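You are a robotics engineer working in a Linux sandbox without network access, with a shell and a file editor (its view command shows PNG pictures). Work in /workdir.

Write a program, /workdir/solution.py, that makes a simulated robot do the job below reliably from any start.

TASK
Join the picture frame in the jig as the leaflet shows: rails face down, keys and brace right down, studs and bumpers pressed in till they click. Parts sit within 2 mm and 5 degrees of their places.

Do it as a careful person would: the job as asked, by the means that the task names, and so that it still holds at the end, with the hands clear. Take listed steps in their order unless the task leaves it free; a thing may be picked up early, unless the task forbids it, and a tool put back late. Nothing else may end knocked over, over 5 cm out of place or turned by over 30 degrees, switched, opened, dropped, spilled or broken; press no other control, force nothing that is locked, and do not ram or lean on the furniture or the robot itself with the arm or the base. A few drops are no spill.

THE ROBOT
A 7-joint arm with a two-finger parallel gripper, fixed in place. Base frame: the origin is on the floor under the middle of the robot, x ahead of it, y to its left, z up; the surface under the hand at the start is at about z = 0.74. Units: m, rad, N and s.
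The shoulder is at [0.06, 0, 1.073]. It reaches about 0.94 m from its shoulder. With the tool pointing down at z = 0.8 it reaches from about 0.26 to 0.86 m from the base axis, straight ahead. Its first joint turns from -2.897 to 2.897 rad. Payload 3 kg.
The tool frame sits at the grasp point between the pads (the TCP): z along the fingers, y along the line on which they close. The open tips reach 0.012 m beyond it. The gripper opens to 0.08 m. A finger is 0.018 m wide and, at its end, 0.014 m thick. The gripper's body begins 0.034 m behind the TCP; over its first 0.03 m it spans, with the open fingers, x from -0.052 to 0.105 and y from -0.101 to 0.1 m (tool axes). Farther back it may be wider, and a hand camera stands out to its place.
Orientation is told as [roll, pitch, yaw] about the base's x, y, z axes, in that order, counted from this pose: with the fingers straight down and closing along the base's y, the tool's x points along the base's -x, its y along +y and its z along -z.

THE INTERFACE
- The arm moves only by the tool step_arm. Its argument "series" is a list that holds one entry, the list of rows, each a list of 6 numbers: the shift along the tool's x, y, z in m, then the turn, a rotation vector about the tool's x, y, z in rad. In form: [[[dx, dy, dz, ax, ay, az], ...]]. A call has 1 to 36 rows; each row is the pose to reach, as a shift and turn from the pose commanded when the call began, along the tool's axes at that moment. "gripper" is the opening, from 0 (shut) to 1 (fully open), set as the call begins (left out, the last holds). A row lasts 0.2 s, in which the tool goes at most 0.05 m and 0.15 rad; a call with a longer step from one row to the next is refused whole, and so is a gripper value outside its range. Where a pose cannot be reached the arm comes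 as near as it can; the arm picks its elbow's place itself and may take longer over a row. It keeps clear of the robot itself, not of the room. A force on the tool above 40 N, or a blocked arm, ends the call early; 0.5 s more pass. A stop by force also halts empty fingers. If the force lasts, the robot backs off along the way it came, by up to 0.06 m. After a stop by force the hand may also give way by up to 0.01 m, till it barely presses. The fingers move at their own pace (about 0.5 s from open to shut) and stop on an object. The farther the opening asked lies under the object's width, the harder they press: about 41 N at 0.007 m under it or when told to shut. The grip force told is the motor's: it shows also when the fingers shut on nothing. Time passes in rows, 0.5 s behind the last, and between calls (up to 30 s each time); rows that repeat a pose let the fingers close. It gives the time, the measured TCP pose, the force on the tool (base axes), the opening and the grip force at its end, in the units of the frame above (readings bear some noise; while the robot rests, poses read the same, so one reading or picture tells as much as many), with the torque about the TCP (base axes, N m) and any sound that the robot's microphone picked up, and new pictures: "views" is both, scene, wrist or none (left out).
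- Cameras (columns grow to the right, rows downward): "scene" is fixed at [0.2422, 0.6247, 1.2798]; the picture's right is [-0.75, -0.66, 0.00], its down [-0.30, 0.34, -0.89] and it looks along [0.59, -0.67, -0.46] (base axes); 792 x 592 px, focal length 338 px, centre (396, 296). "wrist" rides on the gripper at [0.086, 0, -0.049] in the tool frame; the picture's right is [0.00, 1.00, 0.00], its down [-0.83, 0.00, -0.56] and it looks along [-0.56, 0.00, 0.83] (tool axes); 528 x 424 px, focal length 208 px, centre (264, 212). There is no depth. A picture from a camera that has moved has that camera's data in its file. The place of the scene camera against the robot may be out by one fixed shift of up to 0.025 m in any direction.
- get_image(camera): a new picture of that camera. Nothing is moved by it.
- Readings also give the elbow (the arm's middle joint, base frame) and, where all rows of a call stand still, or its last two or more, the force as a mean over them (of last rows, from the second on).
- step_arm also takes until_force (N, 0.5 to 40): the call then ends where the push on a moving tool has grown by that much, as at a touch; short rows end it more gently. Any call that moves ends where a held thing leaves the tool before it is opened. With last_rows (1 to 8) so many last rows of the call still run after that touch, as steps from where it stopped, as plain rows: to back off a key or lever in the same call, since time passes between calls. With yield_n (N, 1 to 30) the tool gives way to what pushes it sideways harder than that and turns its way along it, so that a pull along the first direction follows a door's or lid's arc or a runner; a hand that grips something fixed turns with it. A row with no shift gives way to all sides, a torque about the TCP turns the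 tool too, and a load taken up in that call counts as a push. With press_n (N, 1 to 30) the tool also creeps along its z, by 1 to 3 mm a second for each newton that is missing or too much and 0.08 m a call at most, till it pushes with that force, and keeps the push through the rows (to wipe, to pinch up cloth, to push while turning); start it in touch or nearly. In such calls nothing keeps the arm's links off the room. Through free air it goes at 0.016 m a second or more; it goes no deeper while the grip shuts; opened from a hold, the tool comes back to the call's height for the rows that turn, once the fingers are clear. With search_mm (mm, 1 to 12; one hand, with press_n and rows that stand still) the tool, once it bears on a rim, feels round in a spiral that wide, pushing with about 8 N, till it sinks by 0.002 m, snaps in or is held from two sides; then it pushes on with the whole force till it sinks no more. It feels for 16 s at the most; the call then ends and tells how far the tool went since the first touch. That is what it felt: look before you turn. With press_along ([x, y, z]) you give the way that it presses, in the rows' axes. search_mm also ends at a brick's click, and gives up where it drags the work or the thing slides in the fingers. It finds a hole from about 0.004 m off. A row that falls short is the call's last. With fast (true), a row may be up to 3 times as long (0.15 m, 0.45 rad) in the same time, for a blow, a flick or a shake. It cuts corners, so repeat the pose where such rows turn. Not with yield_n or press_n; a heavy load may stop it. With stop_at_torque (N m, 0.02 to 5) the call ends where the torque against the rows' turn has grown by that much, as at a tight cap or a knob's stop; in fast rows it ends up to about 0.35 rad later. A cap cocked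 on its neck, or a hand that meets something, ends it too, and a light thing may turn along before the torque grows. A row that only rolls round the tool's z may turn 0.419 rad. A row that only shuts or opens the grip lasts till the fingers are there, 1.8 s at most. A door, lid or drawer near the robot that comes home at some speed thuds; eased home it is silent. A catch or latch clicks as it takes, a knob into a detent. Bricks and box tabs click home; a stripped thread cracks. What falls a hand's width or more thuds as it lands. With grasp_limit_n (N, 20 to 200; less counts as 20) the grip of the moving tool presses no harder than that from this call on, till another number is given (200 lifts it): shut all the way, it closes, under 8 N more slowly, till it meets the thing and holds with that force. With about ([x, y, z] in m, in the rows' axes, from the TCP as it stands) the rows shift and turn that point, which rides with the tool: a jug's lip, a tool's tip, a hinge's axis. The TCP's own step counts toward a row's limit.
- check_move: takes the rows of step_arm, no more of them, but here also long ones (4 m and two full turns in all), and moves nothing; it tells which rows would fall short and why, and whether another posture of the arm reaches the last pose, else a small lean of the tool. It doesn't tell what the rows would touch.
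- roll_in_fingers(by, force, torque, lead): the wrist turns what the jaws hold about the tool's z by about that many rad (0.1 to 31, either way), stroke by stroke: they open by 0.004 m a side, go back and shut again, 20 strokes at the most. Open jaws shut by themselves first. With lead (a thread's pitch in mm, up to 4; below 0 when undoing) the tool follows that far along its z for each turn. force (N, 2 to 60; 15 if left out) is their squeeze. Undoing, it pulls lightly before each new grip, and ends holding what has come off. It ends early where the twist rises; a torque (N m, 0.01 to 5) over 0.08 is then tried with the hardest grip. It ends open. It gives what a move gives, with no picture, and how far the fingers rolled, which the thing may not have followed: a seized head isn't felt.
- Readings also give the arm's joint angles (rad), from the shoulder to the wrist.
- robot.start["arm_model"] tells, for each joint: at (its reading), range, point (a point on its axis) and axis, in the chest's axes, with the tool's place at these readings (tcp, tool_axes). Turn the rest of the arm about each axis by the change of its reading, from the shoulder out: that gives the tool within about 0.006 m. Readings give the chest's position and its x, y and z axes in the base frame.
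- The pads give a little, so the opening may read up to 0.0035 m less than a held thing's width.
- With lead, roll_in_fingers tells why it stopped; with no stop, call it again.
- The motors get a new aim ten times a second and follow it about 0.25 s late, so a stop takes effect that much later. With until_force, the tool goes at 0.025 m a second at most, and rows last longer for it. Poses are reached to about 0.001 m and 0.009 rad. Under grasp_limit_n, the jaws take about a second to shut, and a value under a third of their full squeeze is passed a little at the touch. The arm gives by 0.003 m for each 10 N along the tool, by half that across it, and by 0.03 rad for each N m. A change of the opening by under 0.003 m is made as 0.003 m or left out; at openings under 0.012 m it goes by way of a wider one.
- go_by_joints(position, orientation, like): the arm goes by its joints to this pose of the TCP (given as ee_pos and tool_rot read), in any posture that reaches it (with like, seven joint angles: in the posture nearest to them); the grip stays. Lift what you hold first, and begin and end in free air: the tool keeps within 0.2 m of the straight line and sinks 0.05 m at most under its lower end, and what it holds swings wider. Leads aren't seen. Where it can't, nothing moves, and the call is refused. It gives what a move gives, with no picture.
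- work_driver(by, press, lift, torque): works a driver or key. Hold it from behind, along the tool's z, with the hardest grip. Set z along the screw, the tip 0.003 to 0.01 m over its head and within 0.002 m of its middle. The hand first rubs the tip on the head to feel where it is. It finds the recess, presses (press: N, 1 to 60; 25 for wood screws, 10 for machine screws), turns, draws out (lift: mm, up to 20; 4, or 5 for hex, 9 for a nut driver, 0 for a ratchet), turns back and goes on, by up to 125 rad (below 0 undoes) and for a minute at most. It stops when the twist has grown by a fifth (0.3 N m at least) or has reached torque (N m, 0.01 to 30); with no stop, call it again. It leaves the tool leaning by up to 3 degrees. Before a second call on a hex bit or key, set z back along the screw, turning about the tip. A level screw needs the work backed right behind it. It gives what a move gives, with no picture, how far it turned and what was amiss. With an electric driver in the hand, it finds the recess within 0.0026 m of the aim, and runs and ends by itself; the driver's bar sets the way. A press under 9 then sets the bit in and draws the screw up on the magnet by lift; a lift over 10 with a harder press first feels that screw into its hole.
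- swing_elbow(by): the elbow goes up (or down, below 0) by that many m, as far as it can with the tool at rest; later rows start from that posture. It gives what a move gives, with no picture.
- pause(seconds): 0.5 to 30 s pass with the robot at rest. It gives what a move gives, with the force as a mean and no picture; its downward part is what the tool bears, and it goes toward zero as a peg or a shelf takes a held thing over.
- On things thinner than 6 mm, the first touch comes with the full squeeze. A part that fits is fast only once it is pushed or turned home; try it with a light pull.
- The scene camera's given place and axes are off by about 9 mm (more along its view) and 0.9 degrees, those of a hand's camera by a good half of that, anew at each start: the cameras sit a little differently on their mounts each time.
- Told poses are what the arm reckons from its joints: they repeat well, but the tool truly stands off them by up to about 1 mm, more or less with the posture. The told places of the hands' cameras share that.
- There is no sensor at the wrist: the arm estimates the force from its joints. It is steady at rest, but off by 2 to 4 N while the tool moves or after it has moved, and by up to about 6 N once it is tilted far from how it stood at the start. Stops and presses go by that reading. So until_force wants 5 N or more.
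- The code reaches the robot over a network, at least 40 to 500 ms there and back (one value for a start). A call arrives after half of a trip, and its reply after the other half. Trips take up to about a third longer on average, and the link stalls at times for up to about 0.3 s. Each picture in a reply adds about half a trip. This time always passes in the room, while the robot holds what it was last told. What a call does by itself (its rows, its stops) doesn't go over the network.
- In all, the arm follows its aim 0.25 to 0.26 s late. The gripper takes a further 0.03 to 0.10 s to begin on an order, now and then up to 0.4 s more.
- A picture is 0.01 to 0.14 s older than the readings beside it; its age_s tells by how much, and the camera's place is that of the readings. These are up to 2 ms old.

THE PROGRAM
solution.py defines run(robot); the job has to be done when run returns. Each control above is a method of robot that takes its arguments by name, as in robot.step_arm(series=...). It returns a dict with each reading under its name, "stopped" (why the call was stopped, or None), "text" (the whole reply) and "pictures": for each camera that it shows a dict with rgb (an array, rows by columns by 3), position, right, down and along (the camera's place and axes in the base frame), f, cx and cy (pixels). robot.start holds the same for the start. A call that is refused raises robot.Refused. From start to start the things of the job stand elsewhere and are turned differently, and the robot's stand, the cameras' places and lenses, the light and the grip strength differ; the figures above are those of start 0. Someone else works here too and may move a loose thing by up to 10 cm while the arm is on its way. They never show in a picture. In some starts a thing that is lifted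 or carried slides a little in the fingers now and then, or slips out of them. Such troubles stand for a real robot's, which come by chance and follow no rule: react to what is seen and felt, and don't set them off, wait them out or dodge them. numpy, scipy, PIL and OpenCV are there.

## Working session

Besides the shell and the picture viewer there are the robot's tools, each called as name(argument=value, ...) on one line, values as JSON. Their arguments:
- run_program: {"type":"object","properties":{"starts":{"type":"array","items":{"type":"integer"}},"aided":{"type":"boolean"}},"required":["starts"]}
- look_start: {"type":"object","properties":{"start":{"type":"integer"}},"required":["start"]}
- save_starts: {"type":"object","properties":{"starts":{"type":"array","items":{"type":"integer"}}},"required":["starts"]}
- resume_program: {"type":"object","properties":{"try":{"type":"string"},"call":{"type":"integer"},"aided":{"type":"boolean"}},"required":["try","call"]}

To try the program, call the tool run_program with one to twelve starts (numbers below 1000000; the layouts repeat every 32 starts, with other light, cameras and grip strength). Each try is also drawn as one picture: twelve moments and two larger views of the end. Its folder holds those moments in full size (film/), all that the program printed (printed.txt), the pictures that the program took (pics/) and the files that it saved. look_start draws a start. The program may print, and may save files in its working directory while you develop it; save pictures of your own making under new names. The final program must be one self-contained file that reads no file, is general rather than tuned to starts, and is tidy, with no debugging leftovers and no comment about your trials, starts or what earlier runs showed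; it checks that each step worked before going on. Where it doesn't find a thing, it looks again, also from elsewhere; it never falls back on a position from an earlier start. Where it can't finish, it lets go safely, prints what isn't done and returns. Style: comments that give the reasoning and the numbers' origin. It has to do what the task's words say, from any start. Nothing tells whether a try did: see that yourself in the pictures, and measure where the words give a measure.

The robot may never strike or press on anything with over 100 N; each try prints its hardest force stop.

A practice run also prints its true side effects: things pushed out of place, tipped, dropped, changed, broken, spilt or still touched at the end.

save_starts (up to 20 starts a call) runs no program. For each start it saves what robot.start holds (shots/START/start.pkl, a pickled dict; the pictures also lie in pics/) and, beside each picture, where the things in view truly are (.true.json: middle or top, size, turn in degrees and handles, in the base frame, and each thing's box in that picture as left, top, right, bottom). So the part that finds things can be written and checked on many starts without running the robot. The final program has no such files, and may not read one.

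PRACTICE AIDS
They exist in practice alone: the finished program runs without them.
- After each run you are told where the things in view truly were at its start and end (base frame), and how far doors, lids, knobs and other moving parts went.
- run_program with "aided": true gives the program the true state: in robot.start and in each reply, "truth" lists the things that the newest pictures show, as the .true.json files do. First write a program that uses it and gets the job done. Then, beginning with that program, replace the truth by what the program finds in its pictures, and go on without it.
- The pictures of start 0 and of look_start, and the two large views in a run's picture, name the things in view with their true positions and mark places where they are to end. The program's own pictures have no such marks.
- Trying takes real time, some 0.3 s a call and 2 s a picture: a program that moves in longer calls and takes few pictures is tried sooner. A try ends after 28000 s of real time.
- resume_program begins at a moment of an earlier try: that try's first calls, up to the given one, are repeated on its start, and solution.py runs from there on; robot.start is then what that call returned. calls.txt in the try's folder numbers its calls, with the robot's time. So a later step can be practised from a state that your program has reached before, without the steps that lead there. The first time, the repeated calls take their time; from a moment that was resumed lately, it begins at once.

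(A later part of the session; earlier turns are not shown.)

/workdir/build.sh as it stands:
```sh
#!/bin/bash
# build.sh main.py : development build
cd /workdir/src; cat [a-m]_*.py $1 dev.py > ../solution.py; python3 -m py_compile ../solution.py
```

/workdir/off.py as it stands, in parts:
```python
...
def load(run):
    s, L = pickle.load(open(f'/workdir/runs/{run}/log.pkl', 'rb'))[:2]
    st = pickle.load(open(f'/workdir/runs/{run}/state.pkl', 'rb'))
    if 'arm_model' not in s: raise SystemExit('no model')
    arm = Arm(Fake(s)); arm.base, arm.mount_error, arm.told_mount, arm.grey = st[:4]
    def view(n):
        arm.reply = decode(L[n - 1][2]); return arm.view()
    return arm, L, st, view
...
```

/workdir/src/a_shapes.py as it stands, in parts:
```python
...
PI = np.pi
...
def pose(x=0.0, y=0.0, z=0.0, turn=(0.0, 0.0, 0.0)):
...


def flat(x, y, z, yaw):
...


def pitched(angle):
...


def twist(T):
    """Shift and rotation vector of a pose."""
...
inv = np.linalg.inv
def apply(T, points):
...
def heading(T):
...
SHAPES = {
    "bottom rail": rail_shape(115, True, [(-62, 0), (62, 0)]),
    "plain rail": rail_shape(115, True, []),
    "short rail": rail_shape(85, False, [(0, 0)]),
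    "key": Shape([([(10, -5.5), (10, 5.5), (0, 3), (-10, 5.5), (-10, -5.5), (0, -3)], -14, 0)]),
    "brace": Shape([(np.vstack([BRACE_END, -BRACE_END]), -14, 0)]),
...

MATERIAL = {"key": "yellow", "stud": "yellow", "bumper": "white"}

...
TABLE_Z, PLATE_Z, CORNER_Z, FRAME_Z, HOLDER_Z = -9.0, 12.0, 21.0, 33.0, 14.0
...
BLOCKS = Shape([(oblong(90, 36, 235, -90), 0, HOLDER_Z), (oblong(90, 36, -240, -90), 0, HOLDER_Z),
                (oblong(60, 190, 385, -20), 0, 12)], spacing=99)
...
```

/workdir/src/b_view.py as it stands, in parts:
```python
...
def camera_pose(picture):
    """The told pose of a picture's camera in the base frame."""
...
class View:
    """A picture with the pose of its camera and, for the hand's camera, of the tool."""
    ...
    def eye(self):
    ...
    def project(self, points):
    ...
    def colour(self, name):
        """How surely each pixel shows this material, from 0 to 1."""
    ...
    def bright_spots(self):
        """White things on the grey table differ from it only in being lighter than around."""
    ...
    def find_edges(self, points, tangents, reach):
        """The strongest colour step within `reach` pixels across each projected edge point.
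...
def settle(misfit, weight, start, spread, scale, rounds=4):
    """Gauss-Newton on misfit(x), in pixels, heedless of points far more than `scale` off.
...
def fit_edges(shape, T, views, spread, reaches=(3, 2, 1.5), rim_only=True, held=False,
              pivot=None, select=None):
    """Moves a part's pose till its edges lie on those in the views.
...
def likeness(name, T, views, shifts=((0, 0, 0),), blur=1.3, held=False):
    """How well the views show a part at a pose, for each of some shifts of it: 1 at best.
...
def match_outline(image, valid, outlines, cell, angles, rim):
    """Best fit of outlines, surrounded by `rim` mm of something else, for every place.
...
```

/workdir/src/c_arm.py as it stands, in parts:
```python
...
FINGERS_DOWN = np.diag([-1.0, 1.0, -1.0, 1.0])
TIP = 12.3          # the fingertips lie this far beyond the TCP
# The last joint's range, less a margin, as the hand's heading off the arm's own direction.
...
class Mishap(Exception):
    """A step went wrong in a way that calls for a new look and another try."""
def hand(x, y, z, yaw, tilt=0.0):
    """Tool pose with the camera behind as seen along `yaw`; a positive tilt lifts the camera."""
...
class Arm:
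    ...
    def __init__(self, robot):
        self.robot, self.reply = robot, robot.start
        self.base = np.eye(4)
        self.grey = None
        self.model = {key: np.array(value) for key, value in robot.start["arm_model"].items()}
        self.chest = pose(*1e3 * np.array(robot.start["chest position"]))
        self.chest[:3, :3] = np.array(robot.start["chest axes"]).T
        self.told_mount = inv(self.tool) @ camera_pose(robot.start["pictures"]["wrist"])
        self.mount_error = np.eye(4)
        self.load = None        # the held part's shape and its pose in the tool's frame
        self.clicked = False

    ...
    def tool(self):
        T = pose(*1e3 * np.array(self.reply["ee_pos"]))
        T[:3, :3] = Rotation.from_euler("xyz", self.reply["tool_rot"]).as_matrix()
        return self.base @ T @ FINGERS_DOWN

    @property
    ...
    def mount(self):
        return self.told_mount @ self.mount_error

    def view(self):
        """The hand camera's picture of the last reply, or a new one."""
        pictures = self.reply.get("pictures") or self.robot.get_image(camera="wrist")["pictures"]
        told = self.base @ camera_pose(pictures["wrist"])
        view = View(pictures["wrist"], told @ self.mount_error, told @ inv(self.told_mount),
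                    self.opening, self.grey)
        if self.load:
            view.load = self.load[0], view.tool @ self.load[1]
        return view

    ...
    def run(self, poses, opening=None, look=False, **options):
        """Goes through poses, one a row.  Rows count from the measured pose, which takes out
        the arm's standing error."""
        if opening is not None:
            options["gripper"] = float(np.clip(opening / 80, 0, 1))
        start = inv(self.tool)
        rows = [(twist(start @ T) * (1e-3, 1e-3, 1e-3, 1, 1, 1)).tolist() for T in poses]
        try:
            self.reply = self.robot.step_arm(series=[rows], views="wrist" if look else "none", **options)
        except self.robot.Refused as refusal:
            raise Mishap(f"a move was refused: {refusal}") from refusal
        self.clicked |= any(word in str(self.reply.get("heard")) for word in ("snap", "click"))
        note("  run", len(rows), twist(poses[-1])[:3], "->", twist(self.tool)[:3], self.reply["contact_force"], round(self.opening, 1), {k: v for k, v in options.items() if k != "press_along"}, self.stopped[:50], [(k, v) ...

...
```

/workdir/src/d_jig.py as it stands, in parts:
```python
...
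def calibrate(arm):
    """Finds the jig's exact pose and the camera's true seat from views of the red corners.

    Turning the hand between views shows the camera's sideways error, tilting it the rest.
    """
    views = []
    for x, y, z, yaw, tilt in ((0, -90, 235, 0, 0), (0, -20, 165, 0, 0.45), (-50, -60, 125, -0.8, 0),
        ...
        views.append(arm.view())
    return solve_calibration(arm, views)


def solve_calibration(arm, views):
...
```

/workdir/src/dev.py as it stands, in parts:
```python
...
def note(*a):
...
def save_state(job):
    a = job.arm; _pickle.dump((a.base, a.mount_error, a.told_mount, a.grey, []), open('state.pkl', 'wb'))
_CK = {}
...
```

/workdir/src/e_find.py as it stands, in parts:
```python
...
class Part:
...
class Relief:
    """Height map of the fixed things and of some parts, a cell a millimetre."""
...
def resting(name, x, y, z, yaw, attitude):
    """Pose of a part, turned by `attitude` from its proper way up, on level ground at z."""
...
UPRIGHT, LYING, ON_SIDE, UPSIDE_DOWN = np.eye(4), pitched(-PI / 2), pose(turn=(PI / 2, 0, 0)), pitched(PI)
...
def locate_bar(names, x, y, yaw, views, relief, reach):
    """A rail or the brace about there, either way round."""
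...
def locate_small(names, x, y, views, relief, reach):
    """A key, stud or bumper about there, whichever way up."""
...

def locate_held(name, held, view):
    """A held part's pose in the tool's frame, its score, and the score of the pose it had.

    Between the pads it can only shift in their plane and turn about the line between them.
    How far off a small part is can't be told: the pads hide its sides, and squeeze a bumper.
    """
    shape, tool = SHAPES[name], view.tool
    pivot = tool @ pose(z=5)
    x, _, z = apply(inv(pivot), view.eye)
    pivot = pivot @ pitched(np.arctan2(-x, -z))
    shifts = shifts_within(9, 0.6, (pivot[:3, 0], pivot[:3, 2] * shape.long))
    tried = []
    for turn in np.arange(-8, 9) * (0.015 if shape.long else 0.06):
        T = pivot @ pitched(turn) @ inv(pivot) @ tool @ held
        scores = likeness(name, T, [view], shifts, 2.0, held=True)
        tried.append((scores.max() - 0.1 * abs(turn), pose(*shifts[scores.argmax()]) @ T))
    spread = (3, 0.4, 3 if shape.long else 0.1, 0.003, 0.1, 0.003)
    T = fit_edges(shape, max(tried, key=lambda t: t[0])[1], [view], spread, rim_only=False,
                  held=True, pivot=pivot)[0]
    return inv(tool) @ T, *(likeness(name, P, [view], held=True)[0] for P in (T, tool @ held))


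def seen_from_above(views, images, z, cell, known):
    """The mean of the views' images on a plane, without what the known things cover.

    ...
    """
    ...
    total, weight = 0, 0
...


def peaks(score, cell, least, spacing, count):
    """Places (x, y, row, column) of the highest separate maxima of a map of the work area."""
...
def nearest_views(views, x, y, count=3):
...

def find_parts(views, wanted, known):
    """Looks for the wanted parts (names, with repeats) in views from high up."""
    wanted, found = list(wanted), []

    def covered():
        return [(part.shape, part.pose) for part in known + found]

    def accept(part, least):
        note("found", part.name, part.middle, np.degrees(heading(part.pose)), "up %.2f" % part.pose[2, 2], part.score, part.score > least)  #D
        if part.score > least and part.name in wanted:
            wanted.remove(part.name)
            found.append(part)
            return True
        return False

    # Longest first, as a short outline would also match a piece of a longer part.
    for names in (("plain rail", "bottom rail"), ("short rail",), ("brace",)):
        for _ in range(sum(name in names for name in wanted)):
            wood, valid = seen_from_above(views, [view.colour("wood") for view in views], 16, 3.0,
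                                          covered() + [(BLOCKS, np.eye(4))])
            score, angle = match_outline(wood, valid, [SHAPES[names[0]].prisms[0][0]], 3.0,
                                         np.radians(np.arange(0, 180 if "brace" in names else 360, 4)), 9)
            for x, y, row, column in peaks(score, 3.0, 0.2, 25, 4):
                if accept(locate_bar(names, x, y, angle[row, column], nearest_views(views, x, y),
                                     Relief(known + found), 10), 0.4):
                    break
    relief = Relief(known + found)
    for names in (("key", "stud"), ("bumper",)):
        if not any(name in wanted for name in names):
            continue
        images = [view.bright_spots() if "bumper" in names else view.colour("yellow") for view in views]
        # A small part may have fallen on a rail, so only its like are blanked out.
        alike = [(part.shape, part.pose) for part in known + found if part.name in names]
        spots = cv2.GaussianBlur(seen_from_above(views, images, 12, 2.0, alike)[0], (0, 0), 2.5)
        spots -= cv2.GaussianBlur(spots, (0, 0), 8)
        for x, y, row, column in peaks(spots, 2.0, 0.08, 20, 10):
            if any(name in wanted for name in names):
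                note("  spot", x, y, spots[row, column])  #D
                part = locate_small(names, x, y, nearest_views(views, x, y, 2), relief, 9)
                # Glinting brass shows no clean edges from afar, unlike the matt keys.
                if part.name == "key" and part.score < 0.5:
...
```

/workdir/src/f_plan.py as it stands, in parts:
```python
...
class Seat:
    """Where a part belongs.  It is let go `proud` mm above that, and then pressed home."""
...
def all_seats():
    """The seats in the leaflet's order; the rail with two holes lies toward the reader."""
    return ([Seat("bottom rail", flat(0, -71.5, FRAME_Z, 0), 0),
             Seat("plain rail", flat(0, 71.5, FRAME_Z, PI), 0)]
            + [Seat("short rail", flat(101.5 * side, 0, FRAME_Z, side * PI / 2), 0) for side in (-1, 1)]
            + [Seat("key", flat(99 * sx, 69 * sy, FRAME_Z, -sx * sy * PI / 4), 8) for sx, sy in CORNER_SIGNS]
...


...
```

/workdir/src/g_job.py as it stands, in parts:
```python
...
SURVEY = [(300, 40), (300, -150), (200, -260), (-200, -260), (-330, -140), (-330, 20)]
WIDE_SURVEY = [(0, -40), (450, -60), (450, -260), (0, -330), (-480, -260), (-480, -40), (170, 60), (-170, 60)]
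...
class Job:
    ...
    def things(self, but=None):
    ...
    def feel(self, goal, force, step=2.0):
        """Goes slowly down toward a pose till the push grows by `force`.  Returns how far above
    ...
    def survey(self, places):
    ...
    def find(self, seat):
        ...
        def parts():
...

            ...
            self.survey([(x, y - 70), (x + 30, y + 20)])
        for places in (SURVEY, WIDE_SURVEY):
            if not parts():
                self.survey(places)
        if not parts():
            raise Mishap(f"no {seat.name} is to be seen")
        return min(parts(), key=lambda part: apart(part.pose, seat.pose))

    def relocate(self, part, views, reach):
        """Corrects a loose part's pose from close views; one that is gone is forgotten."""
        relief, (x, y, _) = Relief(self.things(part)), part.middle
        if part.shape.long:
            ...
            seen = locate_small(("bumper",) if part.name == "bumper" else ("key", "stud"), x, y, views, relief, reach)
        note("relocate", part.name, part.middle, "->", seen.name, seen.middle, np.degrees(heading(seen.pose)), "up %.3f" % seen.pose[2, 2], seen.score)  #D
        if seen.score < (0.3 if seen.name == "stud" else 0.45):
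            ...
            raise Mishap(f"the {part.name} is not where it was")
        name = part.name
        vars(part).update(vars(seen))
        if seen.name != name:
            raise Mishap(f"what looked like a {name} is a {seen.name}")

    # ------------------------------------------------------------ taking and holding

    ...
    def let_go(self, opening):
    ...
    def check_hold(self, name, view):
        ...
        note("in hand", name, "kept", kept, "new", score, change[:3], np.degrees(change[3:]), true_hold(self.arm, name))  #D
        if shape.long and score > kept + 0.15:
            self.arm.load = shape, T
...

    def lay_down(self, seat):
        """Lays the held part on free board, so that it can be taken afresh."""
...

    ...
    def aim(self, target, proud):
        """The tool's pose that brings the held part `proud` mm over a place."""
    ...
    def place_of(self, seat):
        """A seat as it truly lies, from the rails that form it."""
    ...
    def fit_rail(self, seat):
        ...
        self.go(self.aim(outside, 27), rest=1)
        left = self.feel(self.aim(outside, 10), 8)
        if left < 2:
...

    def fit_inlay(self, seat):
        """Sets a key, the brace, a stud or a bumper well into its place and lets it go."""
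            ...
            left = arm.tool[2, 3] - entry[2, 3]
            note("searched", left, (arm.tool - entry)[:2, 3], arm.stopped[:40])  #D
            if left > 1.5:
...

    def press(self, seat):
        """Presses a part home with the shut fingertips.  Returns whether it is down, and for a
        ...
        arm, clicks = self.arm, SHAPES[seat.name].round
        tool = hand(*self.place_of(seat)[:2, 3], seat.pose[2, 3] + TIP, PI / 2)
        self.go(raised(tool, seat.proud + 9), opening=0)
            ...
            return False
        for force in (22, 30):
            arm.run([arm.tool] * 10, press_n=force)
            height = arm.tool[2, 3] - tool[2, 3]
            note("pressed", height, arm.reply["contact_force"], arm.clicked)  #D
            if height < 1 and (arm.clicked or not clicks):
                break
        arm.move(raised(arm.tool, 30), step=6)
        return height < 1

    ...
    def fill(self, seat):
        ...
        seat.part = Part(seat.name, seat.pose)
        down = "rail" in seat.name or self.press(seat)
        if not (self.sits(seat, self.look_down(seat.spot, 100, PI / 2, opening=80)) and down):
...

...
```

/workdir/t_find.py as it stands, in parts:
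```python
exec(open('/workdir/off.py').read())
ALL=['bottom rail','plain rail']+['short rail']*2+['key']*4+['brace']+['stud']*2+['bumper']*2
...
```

```bash
cd /workdir && cat > ed.py <<'EOF'
import os; os.chdir('/workdir')
def sub(path, old, new, count=1):
    path = 'src/' + [f for f in os.listdir('src') if f.startswith(path) and f.endswith('.py')][0]
    s = open(path).read()
    assert old in s, (path, old)
    open(path, 'w').write(s.replace(old, new, count))
def between(path, start, end, new):
    path = 'src/' + [f for f in os.listdir('src') if f.startswith(path) and f.endswith('.py')][0]
    s = open(path).read(); a = s.index(start); b = s.index(end, a) if end else len(s)
    open(path, 'w').write(s[:a] + new + s[b:])
EOF
python3 - <<'EOF'
from ed import *
sub('c_', '''        self.told_mount = inv(self.tool) @ camera_pose(robot.start["pictures"]["wrist"])
        self.mount_error = np.eye(4)
''', '''        # How the camera and the fingers truly sit against their told poses.
        self.mount_error, self.finger_error = np.eye(4), np.eye(4)
        self.told_mount = inv(self.tool) @ camera_pose(robot.start["pictures"]["wrist"])
''')
sub('c_', 'return self.base @ T @ FINGERS_DOWN\n', 'return self.base @ T @ FINGERS_DOWN @ self.finger_error\n')
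sub('c_', 'return self.told_mount @ self.mount_error', 'return inv(self.finger_error) @ self.told_mount @ self.mount_error')
sub('c_', '''        told = self.base @ camera_pose(pictures["wrist"])
        view = View(pictures["wrist"], told @ self.mount_error, told @ inv(self.told_mount),
                    self.opening, self.grey)
''', '''        camera = self.base @ camera_pose(pictures["wrist"]) @ self.mount_error
        view = View(pictures["wrist"], camera, camera @ inv(self.mount), self.opening, self.grey)
''')
sub('c_', '''        start = inv(self.tool)
        rows = [(twist(start @ T) * (1e-3, 1e-3, 1e-3, 1, 1, 1)).tolist() for T in poses]
''', '''        start, told = self.finger_error @ inv(self.tool), inv(self.finger_error)
        rows = [(twist(start @ T @ told) * (1e-3, 1e-3, 1e-3, 1, 1, 1)).tolist() for T in poses]
''')
sub('c_', 'TIP = 12.3 ', 'TIP = 12.0 ')
sub('d_', '''    return solve_calibration(arm, views)
''', '''    if not solve_calibration(arm, views):
        return False
    locate_fingers(arm, views)
    return True


def locate_fingers(arm, views):
    """The fingers stand off their told place by a millimetre, as the open pads' edges show."""
    # On each pad: its joint with the finger, its front edge at the tip and its rear edge.
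    edges = [((9, 49.2, z), (0, 0, 1)) for z in range(-3, 8, 2)]
    edges += [((x, y, z), (0, 1, 0)) for x, z in ((9, 9.33), (-9, -5.36)) for y in range(42, 47)]
    points, tangents = np.array(edges, float).transpose(1, 0, 2)
    points, tangents = np.vstack([points, points * (1, -1, 1)]), np.vstack([tangents, tangents])
    for view in views:
        view.camera = arm.mount
    shift = np.zeros(3)
    for reach in (5, 3, 2, 1.5):
        uv, normal, weight = map(np.array, zip(*(view.find_edges(points + shift, tangents, reach)
                                                 for view in views)))
        shift = settle(lambda x: ((views[0].project(points + x) - uv) * normal).sum(2).ravel(),
                       weight.ravel(), shift, np.ones(3), reach / 3)
    arm.finger_error = arm.finger_error @ pose(*shift)
    note("fingers", shift)  #D
''')
between('e_', 'def locate_held(', 'def seen_from_above(', '''def locate_held(name, held, view):
    """A held part's pose in the tool's frame, its score, and the score of the pose it had.

    Between the pads it can only shift in their plane and turn about the line between them.
    One view hardly tells how far off it is, so a slide is taken to go downward, unless the
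    camera looks that way.  The pads' grooves keep a round part from turning.
    """
    shape, tool = SHAPES[name], view.tool
    middle = tool @ pose(z=5)
    ray, down = -apply(inv(middle), view.eye), -tool[2, :3]
    ray, down = np.arctan2(ray[0], ray[2]), np.arctan2(down[0], down[2])
    pivot = middle @ pitched(down if abs(np.sin(down - ray)) > 0.5 else ray + PI / 2)
    shifts, tried = np.arange(-6, 12, 0.5)[:, None] * pivot[:3, 2], []
    for turn in [0] if shape.round else np.arange(-12, 13) * (0.015 if shape.long else 0.05):
        T = pivot @ pitched(turn) @ inv(pivot) @ tool @ held
        scores = likeness(name, T, [view], shifts, 2.0, held=True)
        tried.append((scores.max() - 0.1 * abs(turn), pose(*shifts[scores.argmax()]) @ T))
    spread = (0.7 if shape.long else 0.1, 0.2, 3, 0.003, 0.003 if shape.round else 0.1, 0.003)
    T = fit_edges(shape, max(tried, key=lambda t: t[0])[1], [view], spread, rim_only=False,
                  held=True, pivot=pivot)[0]
    return inv(tool) @ T, *(likeness(name, P, [view], held=True)[0] for P in (T, tool @ held))


''')
between('e_', 'def find_parts(', None, '''def find_parts(views, wanted, known):
    """Looks for the wanted parts (names, with repeats) in views from high up."""
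    wanted, found = list(wanted), []

    def cover(names=SHAPES):
        return [(part.shape, part.pose) for part in known + found if part.name in names]

    def accept(part, least):
        note("found", part.name, part.middle, np.degrees(heading(part.pose)), "up %.2f" % part.pose[2, 2], part.score, part.score > least)  #D
        if part.score > least:
            wanted.remove(part.name)
            found.append(part)
        return part.score > least

    # Longest first, as a short outline would also match a piece of a longer part.
    for names in (LONG_RAILS, ("short rail",), ("brace",)):
        for _ in range(sum(name in names for name in wanted)):
            wood, valid = seen_from_above(views, [view.colour("wood") for view in views], 16, 3.0,
                                          cover() + [(BLOCKS, np.eye(4))])
            score, angle = match_outline(wood, valid, [SHAPES[names[0]].prisms[0][0]], 3.0,
                                         np.radians(np.arange(0, 180 if "brace" in names else 360, 4)), 9)
            for x, y, row, column in peaks(score, 3.0, 0.2, 25, 4):
                if accept(locate_bar([name for name in names if name in wanted], x, y, angle[row, column],
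                                     nearest_views(views, x, y), Relief(known + found), 10), 0.4):
                    break
    relief = Relief(known + found)
    # Rails have spots of their own, so only a part that is nowhere else is looked for on them.
    for names, on_rails in itertools.product((("key", "stud"), ("bumper",)), (False, True)):
        if not any(name in wanted for name in names):
            continue
        images = [view.bright_spots() if "bumper" in names else view.colour("yellow") for view in views]
        spots = seen_from_above(views, images, 12, 2.0, cover(names if on_rails else SHAPES))[0]
        spots = cv2.GaussianBlur(spots, (0, 0), 2.5)
        spots -= cv2.GaussianBlur(spots, (0, 0), 8)
        for x, y, row, column in peaks(spots, 2.0, 0.25 if on_rails else 0.08, 20, 10):
            if candidates := [name for name in names if name in wanted]:
                note("  spot", x, y, spots[row, column])  #D
                part = locate_small(candidates, x, y, nearest_views(views, x, y, 2), relief, 9)
                # Glinting brass shows no clean edges from afar, unlike the matt keys.
                if part.score < 0.5 and "stud" in candidates and part.name == "key":
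                    part = Part("stud", resting("stud", x, y, relief.height(part.middle), 0, LYING), 0.2)
                accept(part, 0.1 if part.name == "stud" else 0.45)
    return found
''')
sub('a_', 'MATERIAL = {', 'LONG_RAILS = ("plain rail", "bottom rail")\nMATERIAL = {')
sub('g_', '''        for places in (SURVEY, WIDE_SURVEY):
            if not parts():
                self.survey(places)
''', '''        if not parts():
            # It may have been mistaken for another part.
            self.loose = []
            self.survey(SURVEY)
        if not parts():
            self.survey(WIDE_SURVEY)
''')
between('g_', '        relief, (x, y, _) = Relief(self.things(part)), part.middle', '        note("relocate"', '''        x, y, _ = part.middle
        relief = Relief([thing for thing in self.things(part) if thing.shape.long])
        if part.shape.long:
            names = LONG_RAILS if part.name in LONG_RAILS else (part.name,)
            seen = locate_bar(names, x, y, heading(part.pose), views, relief, reach)
        else:
            seen = locate_small(("bumper",) if part.name == "bumper" else ("key", "stud"), x, y, views, relief, reach)
''')
between('g_', '        if shape.long and score > kept + 0.15:', '    def lay_down(', '''        if score > kept + 0.15:
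            self.arm.load = shape, T

''')
between('g_', '        left = self.feel(self.aim(outside, 10), 8)', '    def fit_inlay(', '''        if self.feel(self.aim(outside, 10), 8) < 2:
            self.feel(self.aim(seat.pose, -1.5), 10, 1.5)
        note("rail at", twist(inv(seat.pose) @ arm.tool @ arm.load[1]), arm.reply["contact_force"])  #D
        if (arm.tool @ arm.load[1])[2, 3] > FRAME_Z + seat.proud:
            raise Mishap(f"the {seat.name} caught on its way down")
        self.let_go(arm.opening + 8)

''')
sub('f_', '''[Seat("bottom rail", flat(0, -71.5, FRAME_Z, 0), 0),
             Seat("plain rail", flat(0, 71.5, FRAME_Z, PI), 0)]''', '''[Seat("bottom rail", flat(0, -71.5, FRAME_Z, 0), 6),
             Seat("plain rail", flat(0, 71.5, FRAME_Z, PI), 6)]''')
sub('f_', 'side * PI / 2), 0) for side', 'side * PI / 2), 6) for side')
sub('g_', '''        tool = hand(*self.place_of(seat)[:2, 3], seat.pose[2, 3] + TIP, PI / 2)''', '''        tool = hand(*seat.spot[:2], seat.pose[2, 3] + TIP, PI / 2)''')
sub('g_', '''        down = "rail" in seat.name or self.press(seat)''', '''        down = self.press(seat)''')
sub('g_', '''        for force in (22, 30):
            arm.run([arm.tool] * 10, press_n=force)
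            height = arm.tool[2, 3] - tool[2, 3]
            note("pressed", height, arm.reply["contact_force"], arm.clicked)  #D
            if height < 1 and (arm.clicked or not clicks):
                break
''', '''        for force in (15, 30):
            if height > 0.4 or (clicks and not arm.clicked):
                arm.run([arm.tool] * 10, press_n=force)
                height = arm.tool[2, 3] - tool[2, 3]
                note("pressed", force, height, arm.reply["contact_force"], arm.clicked)  #D
''')
sub('dev', "_pickle.dump((a.base, a.mount_error, a.told_mount, a.grey, [])", "_pickle.dump((a.base, a.mount_error, a.told_mount, a.grey, [], a.finger_error)")
EOF
sed -i 's/arm.base, arm.mount_error, arm.told_mount, arm.grey = st\[:4\]/arm.base, arm.mount_error, arm.told_mount, arm.grey = st[:4]; arm.finger_error = st[5] if len(st) > 5 else np.eye(4)/' off.py
cat > summ.py <<'EOF'
"""compact digest of runs: summ.py PREFIX [-v]"""
import sys, glob, re, numpy as np
for d in sorted(glob.glob(f'/workdir/runs/{sys.argv[1]}*'), key=lambda d: (d.split('/')[-1][:3], int(d.split('start')[1].split('_')[0]))):
    try: T = open(d + '/notes.txt').read().splitlines()
    except FileNotFoundError: continue
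    out = []
    for l in T:
        w = l.split()
        if len(w) < 2: continue
        n, k = w[0], w[1]
        if k == 'fingers': out.append('f' + ' '.join(w[2:]))
        elif k == 'MISHAP': out.append('\n   ' + n + ' !' + ' '.join(w[2:])[:60] + '\n  ')
        elif k == 'left': out.append('%s%.0f' % (w[2][:2], float(w[3])))
        elif k == 'searched': out.append('(s%.0f %s)' % (float(w[2]), re.search(r'\[(.*?)\]', l).group(1)))
        elif k == 'rail' and w[2] == 'at':
            v = np.array(re.search(r'\[(.*?)\]', l).group(1).split(), float); out.append('r%.0f' % v[2])
        elif k == 'lay': out.append('lay')
        elif k == 'in':
            m = re.search(r'kept (\S+) new (\S+) (\[.*?\]) (\[.*?\])(.*)', l); a, b = float(m[1]), float(m[2])
            t = re.search(r'TRUE \[(.*?)\] tilt (\d+) vs (\d+)', l); off = False
            if t:
                v = np.array(t[1].split(), float); off = np.hypot(v[0], v[2]) > 1.7 or min(abs(int(t[2]) - int(t[3])), abs(180 - int(t[2]) - int(t[3]))) > 2
            if b > a + .15 or off:
                s = np.array(m[3][1:-1].split(), float); r = np.array(m[4][1:-1].split(), float)
                out.append('\n   %s %s %s %.2f>%.2f x%.1f z%.1f t%.0f%s\n  ' % (n, w[3], 'UPD' if b > a + .15 else 'MISSED', a, b, s[0], s[2], r[1], ' true x%.1f z%.1f %s/%s' % (v[0], v[2], t[2], t[3]) if t else ''))
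        elif k == 'SEATED':
            v = np.array(re.search(r'\[(.*?)\]', l).group(1).split(), float); s = float(w[-1])
            if s < .55 or np.hypot(*v[:2]) > 1.7: out.append('[%s off %.1f sc %.2f]' % (n, np.hypot(*v[:2]), s))
        elif k == 'pressed' and w[2] == '30': out.append('P30' + w[-1][0])
        elif k == 'Traceback': out.append('CRASH')
        elif k == 'cpu': out.append('end' + n)
    print(d.split('/')[-1], re.sub(r'\n\s*\n', '\n', ' '.join(out)))
EOF
./build.sh && python3 t_find.py 2>&1 | tail -12 | cut -c1-220
```

```text
008_start1 13 6.2s  bot(0.68 d3,1 T0/0) pla(0.76 d4,2 T0/0) sho(0.66 d4,2 T0/0) sho(0.80 d4,2 T0/0) bra(0.76 d2,1 T0/0) key(0.72 d2,2 T0/0) key(0.67 d2,1 T0/0) key(0.73 d2,1 T0/0) key(0.72 d2,1 T0/0) stu(0.38 d2,1 T90/90
008_start6 12 5.8s  pla(0.77 d1,2 T0/0) sho(0.77 d1,2 T0/0) sho(0.79 d2,3 T0/0) bra(0.79 d2,2 T0/0) key(0.73 d2,2 T0/0) key(0.79 d2,2 T0/0) key(0.79 d2,2 T0/0) key(0.79 d2,2 T0/0) stu(0.52 d2,2 T90/90) stu(0.49 d2,2 T90/
010_start2 13 4.7s  pla(0.74 d3,1 T0/0) bot(0.70 d3,1 T0/0) sho(0.67 d3,0 T0/0) sho(0.78 d3,1 T0/0) bra(0.83 d0,-0 T0/0) key(0.73 d1,-0 T0/0) key(0.74 d1,-0 T0/0) key(0.78 d1,0 T0/0) key(0.75 d1,0 T0/0) stu(0.75 d1,0 T0/
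010_start7 13 6.0s  pla(0.68 d2,0 T0/0) bot(0.71 d2,-1 T0/0) sho(0.78 d2,-0 T0/0) sho(0.74 d3,-0 T0/0) bra(0.67 d2,-1 T0/0) key(0.61 d1,-1 T0/0) key(0.57 d1,-1 T0/0) key(0.63 d1,-0 T0/0) key(0.65 d1,-0 T0/0) stu(0.51 d1,
010_start11 13 5.3s  pla(0.76 d3,2 T0/0) bot(0.74 d3,1 T0/0) sho(0.78 d3,2 T0/0) sho(0.74 d3,1 T0/0) bra(0.77 d2,1 T0/0) key(0.78 d2,1 T0/0) key(0.80 d2,1 T0/0) key(0.81 d2,1 T0/0) key(0.81 d1,1 T0/0) stu(0.57 d1,1 T90/9
010_start12 13 5.2s  bot(0.69 d2,1 T0/0) pla(0.73 d2,1 T0/0) sho(0.74 d2,1 T0/0) sho(0.82 d2,1 T0/0) bra(0.80 d1,1 T0/0) key(0.76 d1,1 T0/0) key(0.80 d0,0 T0/0) key(0.80 d1,1 T0/0) key(0.79 d1,1 T0/0) stu(0.71 d1,1 T0/18
010_start21 13 5.7s  bot(0.64 d4,1 T0/0) pla(0.66 d2,1 T0/0) sho(0.70 d2,1 T0/0) sho(0.79 d2,1 T0/0) bra(0.69 d1,1 T0/0) key(0.77 d3,-1 T0/0) key(0.69 d2,-1 T0/0) key(0.77 d2,-0 T0/0) key(0.72 d2,-1 T0/0) stu(0.49 d4,3 T
```

```bash
cd /workdir && python3 - <<'EOF'
from ed import *
sub('g_', '''            names = LONG_RAILS if part.name in LONG_RAILS else (part.name,)
''', '''            names = LONG_RAILS if part.name in LONG_RAILS and not self.seats[0].part else (part.name,)
''')
sub('g_', '''        name = part.name
        vars(part).update(vars(seen))
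''', '''        name = part.name
        for other in self.loose:
            if other.name == seen.name != name and name in LONG_RAILS:
                other.name, other.shape = name, part.shape
        vars(part).update(vars(seen))
''')
EOF
./build.sh
```

```text
(no output)
```

run_program(starts=[0,1,2,4,5,6,13,15], aided=true)

```text
start 0: the program ran to its end; ended at 731 s after 376 calls; force stops 1, the hardest at 40 N; side effects: none; picture: runs/013_start0/film.png
truly, at the start (base frame, m): bottom rail middle [0.699, 0.373, 0.759], turned 166.0 degrees; plain rail middle [0.675, 0.296, 0.759], turned 0.0 degrees; short rail middle [0.737, 0.232, 0.759], turned 167.0 degrees; short rail middle [0.725, -0.224, 0.759], turned 0.0 degrees; dovetail key middle [0.56, -0.415, 0.768], turned -90.0 degrees; dovetail key middle [0.61, -0.415, 0.768], turned -90.0 degrees; dovetail key middle [0.66, -0.415, 0.768], turned -90.0 degrees; dovetail key middle [0.71, -0.415, 0.768], turned -90.0 degrees; pine brace middle [0.757, -0.314, 0.756], turned -108.0 degrees; hanging stud middle [0.486, -0.264, 0.748], turned -115.0 degrees; rubber bumper middle [0.511, 0.253, 0.759], turned -38.0 degrees; hanging stud middle [0.586, -0.345, 0.757], turned 119.0 degrees; rubber bumper middle [0.493, 0.129, 0.75], turned -118.0 degrees; corner jig middle [0.655, -0.03, 0.759], turned -90.0 degrees; green work board middle [0.675, -0.03, 0.751], turned -90.0 degrees
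truly, at the end (base frame, m): bottom rail middle [0.588, -0.03, 0.771], turned -90.0 degrees; plain rail middle [0.725, -0.03, 0.771], turned 90.0 degrees; short rail middle [0.657, 0.069, 0.771], turned -180.0 degrees; short rail middle [0.657, -0.129, 0.771], turned 0.0 degrees; dovetail key middle [0.588, -0.129, 0.775], turned -46.0 degrees; dovetail key middle [0.588, 0.069, 0.775], turned -135.0 degrees; dovetail key middle [0.726, 0.069, 0.775], turned -44.0 degrees; dovetail key middle [0.725, -0.129, 0.775], turned -135.0 degrees; pine brace middle [0.657, -0.03, 0.775], turned -90.0 degrees; hanging stud middle [0.657, 0.072, 0.786], turned 69.0 degrees; rubber bumper middle [0.586, -0.092, 0.784], turned -83.0 degrees; hanging stud middle [0.657, -0.132, 0.786], turned -99.0 degrees; rubber bumper middle [0.585, 0.032, 0.784], turned -133.0 degrees; corner jig middle [0.656, -0.03, 0.759], turned -90.0 degrees; green work board middle [0.675, -0.03, 0.751], turned -90.0 degrees; joining leaflet middle [0.945, -0.03, 0.873], turned -90.0 degrees
Trying again: the plain rail is not where it was.
Trying again: held so, the key can't be brought to its place.
Trying again: held so, the key can't be brought to its place.
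Trying again: held so, the key can't be brought to its place.
Trying again: held so, the key can't be brought to its place.
Trying again: the brace does not sit right.

start 1: the program ran to its end; ended at 552 s after 304 calls; force stops 0; side effects: none; picture: runs/013_start1/film.png
truly, at the start (base frame, m): bottom rail middle [0.183, 0.814, 0.759], turned 56.0 degrees; plain rail middle [0.268, 0.757, 0.759], turned 45.0 degrees; short rail middle [0.349, 0.733, 0.759], turned 45.0 degrees; short rail middle [0.671, 0.425, 0.759], turned 45.0 degrees; dovetail key middle [0.689, 0.173, 0.768], turned -45.0 degrees; dovetail key middle [0.725, 0.209, 0.768], turned -45.0 degrees; dovetail key middle [0.76, 0.244, 0.768], turned -45.0 degrees; dovetail key middle [0.795, 0.279, 0.768], turned -45.0 degrees; pine brace middle [0.735, 0.361, 0.756], turned -45.0 degrees; hanging stud middle [0.494, 0.312, 0.757], turned -77.0 degrees; rubber bumper middle [0.149, 0.603, 0.75], turned 73.0 degrees; hanging stud middle [0.603, 0.197, 0.757], turned 103.0 degrees; rubber bumper middle [0.219, 0.526, 0.75], turned -144.0 degrees
truly, at the end (base frame, m): bottom rail middle [0.435, 0.464, 0.771], turned -45.0 degrees; plain rail middle [0.533, 0.562, 0.771], turned 135.0 degrees; short rail middle [0.414, 0.583, 0.771], turned -135.0 degrees; short rail middle [0.554, 0.443, 0.771], turned 45.0 degrees; dovetail key middle [0.365, 0.534, 0.775], turned -91.0 degrees; dovetail key middle [0.505, 0.394, 0.775], turned 0.0 degrees; dovetail key middle [0.462, 0.631, 0.775], turned 1.0 degrees; dovetail key middle [0.603, 0.492, 0.775], turned -90.0 degrees; pine brace middle [0.735, 0.361, 0.756], turned -45.0 degrees; hanging stud middle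 [0.494, 0.312, 0.757], turned -77.0 degrees; rubber bumper middle [0.149, 0.603, 0.75], turned 73.0 degrees; hanging stud middle [0.603, 0.197, 0.757], turned 103.0 degrees; rubber bumper middle [0.219, 0.526, 0.75], turned -144.0 degrees; green work board middle [0.499, 0.527, 0.751], turned -45.0 degrees; corner jig middle [0.484, 0.513, 0.759], turned -45.0 degrees; joining leaflet middle [0.689, 0.718, 0.873], turned -45.0 degrees
Trying again: the short rail caught on its way down.
Trying again: the short rail caught on its way down.
Trying again: held so, the key can't be brought to its place.
Trying again: held so, the key can't be brought to its place.
Trying again: held so, the key can't be brought to its place.
Trying again: held so, the key can't be brought to its place.
Trying again: held so, the key can't be brought to its place.
Trying again: held so, the key can't be brought to its place.
Trying again: the key is not where it was.
Trying again: held so, the key can't be brought to its place.
Trying again: held so, the key can't be brought to its place.
Trying again: the key does not sit right.
Trying again: the key is not where it was.
Trying again: there is no room or reach for taking the key.
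Trying again: there is no room or reach for taking the key.
Trying again: there is no room or reach for taking the key.
Trying again: there is no room or reach for taking the key.
Trying again: there is no room or reach for taking the key.
Trying again: there is no room or reach for taking the key.
Trying again: there is no room or reach for taking the key.
Giving up: the key would not go in.  Not done: key, brace, stud, stud, bumper, bumper

start 2: the program ran to its end; ended at 689 s after 303 calls; force stops 0; side effects: none; picture: runs/013_start2/film.png
truly, at the start (base frame, m): bottom rail middle [0.675, 0.371, 0.759], turned 0.0 degrees; plain rail middle [0.673, 0.323, 0.759], turned 0.0 degrees; short rail middle [0.715, 0.221, 0.759], turned 0.0 degrees; short rail middle [0.725, -0.224, 0.759], turned 0.0 degrees; dovetail key middle [0.56, -0.415, 0.768], turned -90.0 degrees; dovetail key middle [0.61, -0.415, 0.768], turned -90.0 degrees; dovetail key middle [0.66, -0.415, 0.768], turned -90.0 degrees; dovetail key middle [0.71, -0.415, 0.768], turned -90.0 degrees; pine brace middle [0.814, -0.361, 0.756], turned -51.0 degrees; hanging stud middle [0.564, -0.209, 0.757], turned 41.0 degrees; rubber bumper middle [0.463, 0.22, 0.75], turned 169.0 degrees; hanging stud middle [0.565, -0.29, 0.766], turned -90.0 degrees; rubber bumper middle [0.465, 0.141, 0.75], turned 154.0 degrees; corner jig middle [0.655, -0.03, 0.759], turned -90.0 degrees; green work board middle [0.675, -0.03, 0.751], turned -90.0 degrees
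truly, at the end (base frame, m): bottom rail middle [0.588, -0.03, 0.771], turned -90.0 degrees; plain rail middle [0.725, -0.03, 0.771], turned 90.0 degrees; short rail middle [0.656, 0.069, 0.771], turned -180.0 degrees; short rail middle [0.656, -0.13, 0.771], turned 0.0 degrees; dovetail key middle [0.587, -0.129, 0.775], turned -45.0 degrees; dovetail key middle [0.588, 0.069, 0.775], turned -135.0 degrees; dovetail key middle [0.725, 0.069, 0.775], turned -45.0 degrees; dovetail key middle [0.725, -0.13, 0.775], turned -135.0 degrees; pine brace middle [0.657, -0.031, 0.775], turned 90.0 degrees; hanging stud middle [0.656, 0.072, 0.786], turned 51.0 degrees; rubber bumper middle [0.585, -0.092, 0.784], turned 123.0 degrees; hanging stud middle [0.656, -0.132, 0.786], turned -75.0 degrees; rubber bumper middle [0.585, 0.032, 0.784], turned 138.0 degrees; corner jig middle [0.656, -0.03, 0.759], turned -90.0 degrees; green work board middle [0.675, -0.03, 0.751], turned -90.0 degrees; joining leaflet middle [0.946, -0.026, 0.873], turned -90.0 degrees
Trying again: the plain rail is not where it was.
Trying again: held so, the key can't be brought to its place.

start 4: the program ran to its end; ended at 359 s after 193 calls; force stops 0; side effects: none; picture: runs/013_start4/film.png
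truly, at the start (base frame, m): bottom rail middle [0.25, 0.775, 0.759], turned 45.0 degrees; plain rail middle [0.303, 0.722, 0.759], turned 45.0 degrees; short rail middle [0.399, 0.705, 0.759], turned -126.0 degrees; short rail middle [0.706, 0.39, 0.759], turned 45.0 degrees; dovetail key middle [0.725, 0.138, 0.768], turned -45.0 degrees; dovetail key middle [0.76, 0.173, 0.768], turned -45.0 degrees; dovetail key middle [0.795, 0.209, 0.768], turned -45.0 degrees; dovetail key middle [0.831, 0.244, 0.768], turned -45.0 degrees; pine brace middle [0.86, 0.317, 0.756], turned 78.0 degrees; hanging stud middle [0.573, 0.28, 0.757], turned 79.0 degrees; rubber bumper middle [0.26, 0.552, 0.759], turned -69.0 degrees; hanging stud middle [0.698, 0.177, 0.757], turned 115.0 degrees; rubber bumper middle [0.343, 0.465, 0.759], turned 28.0 degrees; corner jig middle [0.52, 0.477, 0.759], turned -45.0 degrees; green work board middle [0.534, 0.491, 0.751], turned -45.0 degrees
truly, at the end (base frame, m): bottom rail middle [0.47, 0.428, 0.771], turned -45.0 degrees; plain rail middle [0.569, 0.526, 0.771], turned 135.0 degrees; short rail middle [0.449, 0.547, 0.771], turned -135.0 degrees; short rail middle [0.589, 0.407, 0.771], turned 45.0 degrees; dovetail key middle [0.54, 0.359, 0.775], turned 0.0 degrees; dovetail key middle [0.4, 0.499, 0.775], turned -90.0 degrees; dovetail key middle [0.498, 0.596, 0.775], turned -1.0 degrees; dovetail key middle [0.638, 0.456, 0.775], turned -91.0 degrees; pine brace middle [0.86, 0.317, 0.756], turned 78.0 degrees; hanging stud middle [0.573, 0.28, 0.757], turned 79.0 degrees; rubber bumper middle [0.26, 0.552, 0.759], turned -69.0 degrees; rubber bumper middle [0.343, 0.465, 0.759], turned 28.0 degrees; corner jig middle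 [0.52, 0.477, 0.759], turned -45.0 degrees; green work board middle [0.534, 0.491, 0.751], turned -45.0 degrees; joining leaflet middle [0.725, 0.682, 0.873], turned -45.0 degrees
Trying again: the part slipped out of the fingers.
Trying again: held so, the key can't be brought to its place.
Trying again: the key does not sit right.
Trying again: there is no room or reach for taking the key.
Trying again: there is no room or reach for taking the key.
Trying again: there is no room or reach for taking the key.
Trying again: there is no room or reach for taking the key.
Trying again: there is no room or reach for taking the key.
Trying again: there is no room or reach for taking the key.
Trying again: there is no room or reach for taking the key.
Trying again: there is no room or reach for taking the key.
Trying again: there is no room or reach for taking the key.
Trying again: there is no room or reach for taking the key.
Trying again: there is no room or reach for taking the key.
Giving up: the key would not go in.  Not done: key, brace, stud, stud, bumper, bumper

start 5: the program ran to its end; ended at 790 s after 315 calls; force stops 0; side effects: none; picture: runs/013_start5/film.png
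truly, at the start (base frame, m): bottom rail middle [0.227, 0.779, 0.759], turned 22.0 degrees; plain rail middle [0.303, 0.722, 0.759], turned 45.0 degrees; short rail middle [0.385, 0.697, 0.759], turned 45.0 degrees; short rail middle [0.706, 0.39, 0.759], turned 45.0 degrees; dovetail key middle [0.725, 0.138, 0.768], turned -45.0 degrees; dovetail key middle [0.76, 0.173, 0.768], turned -45.0 degrees; dovetail key middle [0.795, 0.209, 0.768], turned -45.0 degrees; dovetail key middle [0.831, 0.244, 0.768], turned -45.0 degrees; pine brace middle [0.779, 0.318, 0.756], turned 76.0 degrees; hanging stud middle [0.583, 0.236, 0.757], turned -107.0 degrees; rubber bumper middle [0.238, 0.586, 0.759], turned -168.0 degrees; hanging stud middle [0.629, 0.2, 0.757], turned -147.0 degrees; rubber bumper middle [0.237, 0.503, 0.75], turned 108.0 degrees; corner jig middle [0.52, 0.477, 0.759], turned -45.0 degrees; green work board middle [0.534, 0.491, 0.751], turned -45.0 degrees
truly, at the end (base frame, m): bottom rail middle [0.471, 0.428, 0.771], turned -45.0 degrees; plain rail middle [0.568, 0.526, 0.771], turned 135.0 degrees; short rail middle [0.449, 0.547, 0.771], turned -135.0 degrees; short rail middle [0.59, 0.407, 0.771], turned 45.0 degrees; dovetail key middle [0.541, 0.358, 0.775], turned 0.0 degrees; dovetail key middle [0.4, 0.498, 0.775], turned -90.0 degrees; dovetail key middle [0.498, 0.596, 0.775], turned 1.0 degrees; dovetail key middle [0.638, 0.456, 0.775], turned -89.0 degrees; pine brace middle [0.779, 0.318, 0.756], turned 76.0 degrees; hanging stud middle [0.583, 0.236, 0.757], turned -107.0 degrees; rubber bumper middle [0.238, 0.586, 0.759], turned -168.0 degrees; hanging stud middle [0.629, 0.2, 0.757], turned -147.0 degrees; rubber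 bumper middle [0.237, 0.503, 0.75], turned 108.0 degrees; corner jig middle [0.52, 0.477, 0.759], turned -45.0 degrees; green work board middle [0.534, 0.491, 0.751], turned -45.0 degrees; joining leaflet middle [0.725, 0.682, 0.873], turned -45.0 degrees
Trying again: held so, the key can't be brought to its place.
Trying again: held so, the key can't be brought to its place.
Trying again: held so, the key can't be brought to its place.
Trying again: the key does not sit right.
Trying again: what looked like a key is a stud.
Trying again: no key is to be seen.
Trying again: no key is to be seen.
Trying again: what looked like a key is a stud.
Trying again: no key is to be seen.
Trying again: what looked like a key is a stud.
Trying again: what looked like a key is a stud.
Trying again: no key is to be seen.
Trying again: no key is to be seen.
Giving up: the key would not go in.  Not done: key, brace, stud, stud, bumper, bumper

start 6: the program ran to its end; ended at 726 s after 358 calls; force stops 0; side effects: none; picture: runs/013_start6/film.png
truly, at the start (base frame, m): bottom rail middle [0.635, 0.416, 0.759], turned 141.0 degrees; plain rail middle [0.625, 0.296, 0.759], turned 0.0 degrees; short rail middle [0.665, 0.221, 0.759], turned 0.0 degrees; short rail middle [0.698, -0.198, 0.759], turned 0.0 degrees; dovetail key middle [0.51, -0.415, 0.768], turned -90.0 degrees; dovetail key middle [0.56, -0.415, 0.768], turned -90.0 degrees; dovetail key middle [0.61, -0.415, 0.768], turned -90.0 degrees; dovetail key middle [0.66, -0.415, 0.768], turned -90.0 degrees; pine brace middle [0.756, -0.318, 0.756], turned 57.0 degrees; hanging stud middle [0.482, -0.233, 0.757], turned 168.0 degrees; rubber bumper middle [0.429, 0.229, 0.75], turned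 24.0 degrees; hanging stud middle [0.531, -0.327, 0.757], turned 46.0 degrees; rubber bumper middle [0.515, 0.185, 0.764], turned -90.0 degrees
truly, at the end (base frame, m): bottom rail middle [0.538, -0.03, 0.771], turned -90.0 degrees; plain rail middle [0.675, -0.03, 0.771], turned 90.0 degrees; short rail middle [0.606, 0.069, 0.771], turned 180.0 degrees; short rail middle [0.606, -0.129, 0.771], turned 0.0 degrees; dovetail key middle [0.538, -0.129, 0.775], turned -45.0 degrees; dovetail key middle [0.537, 0.069, 0.775], turned -134.0 degrees; dovetail key middle [0.675, 0.069, 0.775], turned -44.0 degrees; dovetail key middle [0.675, -0.129, 0.775], turned -136.0 degrees; pine brace middle [0.606, -0.03, 0.775], turned -90.0 degrees; hanging stud middle [0.606, 0.072, 0.786], turned -7.0 degrees; rubber bumper middle [0.535, -0.092, 0.784], turned -23.0 degrees; hanging stud middle [0.606, -0.132, 0.786], turned -96.0 degrees; rubber bumper middle [0.535, 0.032, 0.784], turned -119.0 degrees; corner jig middle [0.606, -0.03, 0.759], turned -90.0 degrees; green work board middle [0.625, -0.03, 0.751], turned -90.0 degrees; joining leaflet middle [0.895, -0.03, 0.873], turned -90.0 degrees
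Trying again: the bottom rail does not sit right.
Trying again: held so, the key can't be brought to its place.
Trying again: the stud is not where it was.
Trying again: the stud is not where it was.

start 13: the program ran to its end; ended at 695 s after 346 calls; force stops 0; side effects: none; picture: runs/013_start13/film.png
truly, at the start (base frame, m): bottom rail middle [0.625, 0.421, 0.759], turned 0.0 degrees; plain rail middle [0.625, 0.346, 0.759], turned 0.0 degrees; short rail middle [0.665, 0.271, 0.759], turned 0.0 degrees; short rail middle [0.699, -0.177, 0.759], turned 12.0 degrees; dovetail key middle [0.51, -0.365, 0.768], turned -90.0 degrees; dovetail key middle [0.56, -0.365, 0.768], turned -90.0 degrees; dovetail key middle [0.61, -0.365, 0.768], turned -90.0 degrees; dovetail key middle [0.66, -0.365, 0.768], turned -90.0 degrees; pine brace middle [0.77, -0.315, 0.756], turned -57.0 degrees; hanging stud middle [0.515, -0.19, 0.766], turned -90.0 degrees; rubber bumper middle [0.532, 0.195, 0.759], turned 82.0 degrees; hanging stud middle [0.515, -0.24, 0.766], turned -90.0 degrees; rubber bumper middle [0.473, 0.13, 0.759], turned 106.0 degrees; corner jig middle [0.605, 0.02, 0.759], turned -90.0 degrees; green work board middle [0.625, 0.02, 0.751], turned -90.0 degrees
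truly, at the end (base frame, m): bottom rail middle [0.538, 0.02, 0.771], turned -90.0 degrees; plain rail middle [0.675, 0.02, 0.771], turned 90.0 degrees; short rail middle [0.606, 0.119, 0.771], turned -180.0 degrees; short rail middle [0.606, -0.079, 0.771], turned 0.0 degrees; dovetail key middle [0.537, 0.119, 0.775], turned -135.0 degrees; dovetail key middle [0.537, -0.079, 0.775], turned -45.0 degrees; dovetail key middle [0.675, 0.119, 0.775], turned -45.0 degrees; dovetail key middle [0.675, -0.079, 0.775], turned -135.0 degrees; pine brace middle [0.606, 0.02, 0.775], turned -90.0 degrees; hanging stud middle [0.606, 0.122, 0.786], turned -60.0 degrees; rubber bumper middle [0.535, 0.082, 0.784], turned 22.0 degrees; hanging stud middle [0.606, -0.082, 0.786], turned -60.0 degrees; rubber bumper middle [0.535, -0.042, 0.784], turned 171.0 degrees; corner jig middle [0.605, 0.02, 0.759], turned -90.0 degrees; green work board middle [0.625, 0.02, 0.751], turned -90.0 degrees; joining leaflet middle [0.899, 0.062, 0.873], turned -91.0 degrees
Trying again: held so, the key can't be brought to its place.
Trying again: the arm fell short .
Trying again: the arm fell short .
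Trying again: the bumper does not sit right.
Trying again: held so, the bumper can't be brought to its place.
Trying again: held so, the bumper can't be brought to its place.
Trying again: held so, the bumper can't be brought to its place.

start 15: the program ran to its end; ended at 573 s after 287 calls; force stops 0; side effects: none; picture: runs/013_start15/film.png
truly, at the start (base frame, m): bottom rail middle [0.68, 0.391, 0.759], turned 170.0 degrees; plain rail middle [0.675, 0.296, 0.759], turned 0.0 degrees; short rail middle [0.714, 0.227, 0.759], turned -170.0 degrees; short rail middle [0.725, -0.224, 0.759], turned 0.0 degrees; dovetail key middle [0.56, -0.415, 0.768], turned -90.0 degrees; dovetail key middle [0.61, -0.415, 0.768], turned -90.0 degrees; dovetail key middle [0.66, -0.415, 0.768], turned -90.0 degrees; dovetail key middle [0.71, -0.415, 0.768], turned -90.0 degrees; pine brace middle [0.823, -0.309, 0.756], turned 133.0 degrees; hanging stud middle [0.565, -0.24, 0.766], turned -90.0 degrees; rubber bumper middle [0.523, 0.186, 0.759], turned 31.0 degrees; hanging stud middle [0.542, -0.316, 0.757], turned -173.0 degrees; rubber bumper middle [0.573, 0.128, 0.759], turned -168.0 degrees; corner jig middle [0.655, -0.03, 0.759], turned -90.0 degrees; green work board middle [0.675, -0.03, 0.751], turned -90.0 degrees
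truly, at the end (base frame, m): bottom rail middle [0.588, -0.03, 0.771], turned -90.0 degrees; plain rail middle [0.725, -0.03, 0.771], turned 90.0 degrees; short rail middle [0.656, 0.069, 0.771], turned 180.0 degrees; short rail middle [0.656, -0.129, 0.771], turned 0.0 degrees; dovetail key middle [0.587, -0.129, 0.775], turned -46.0 degrees; dovetail key middle [0.587, 0.069, 0.775], turned -136.0 degrees; dovetail key middle [0.725, 0.069, 0.775], turned -45.0 degrees; dovetail key middle [0.725, -0.129, 0.775], turned -135.0 degrees; pine brace middle [0.656, -0.03, 0.775], turned -90.0 degrees; hanging stud middle [0.656, 0.072, 0.786], turned -45.0 degrees; rubber bumper middle [0.585, -0.092, 0.784], turned 16.0 degrees; hanging stud middle [0.656, -0.132, 0.786], turned -64.0 degrees; rubber bumper middle [0.585, 0.032, 0.784], turned 133.0 degrees; corner jig middle [0.656, -0.03, 0.759], turned -90.0 degrees; green work board middle [0.675, -0.03, 0.751], turned -90.0 degrees; joining leaflet middle [0.945, -0.03, 0.873], turned -90.0 degrees
```

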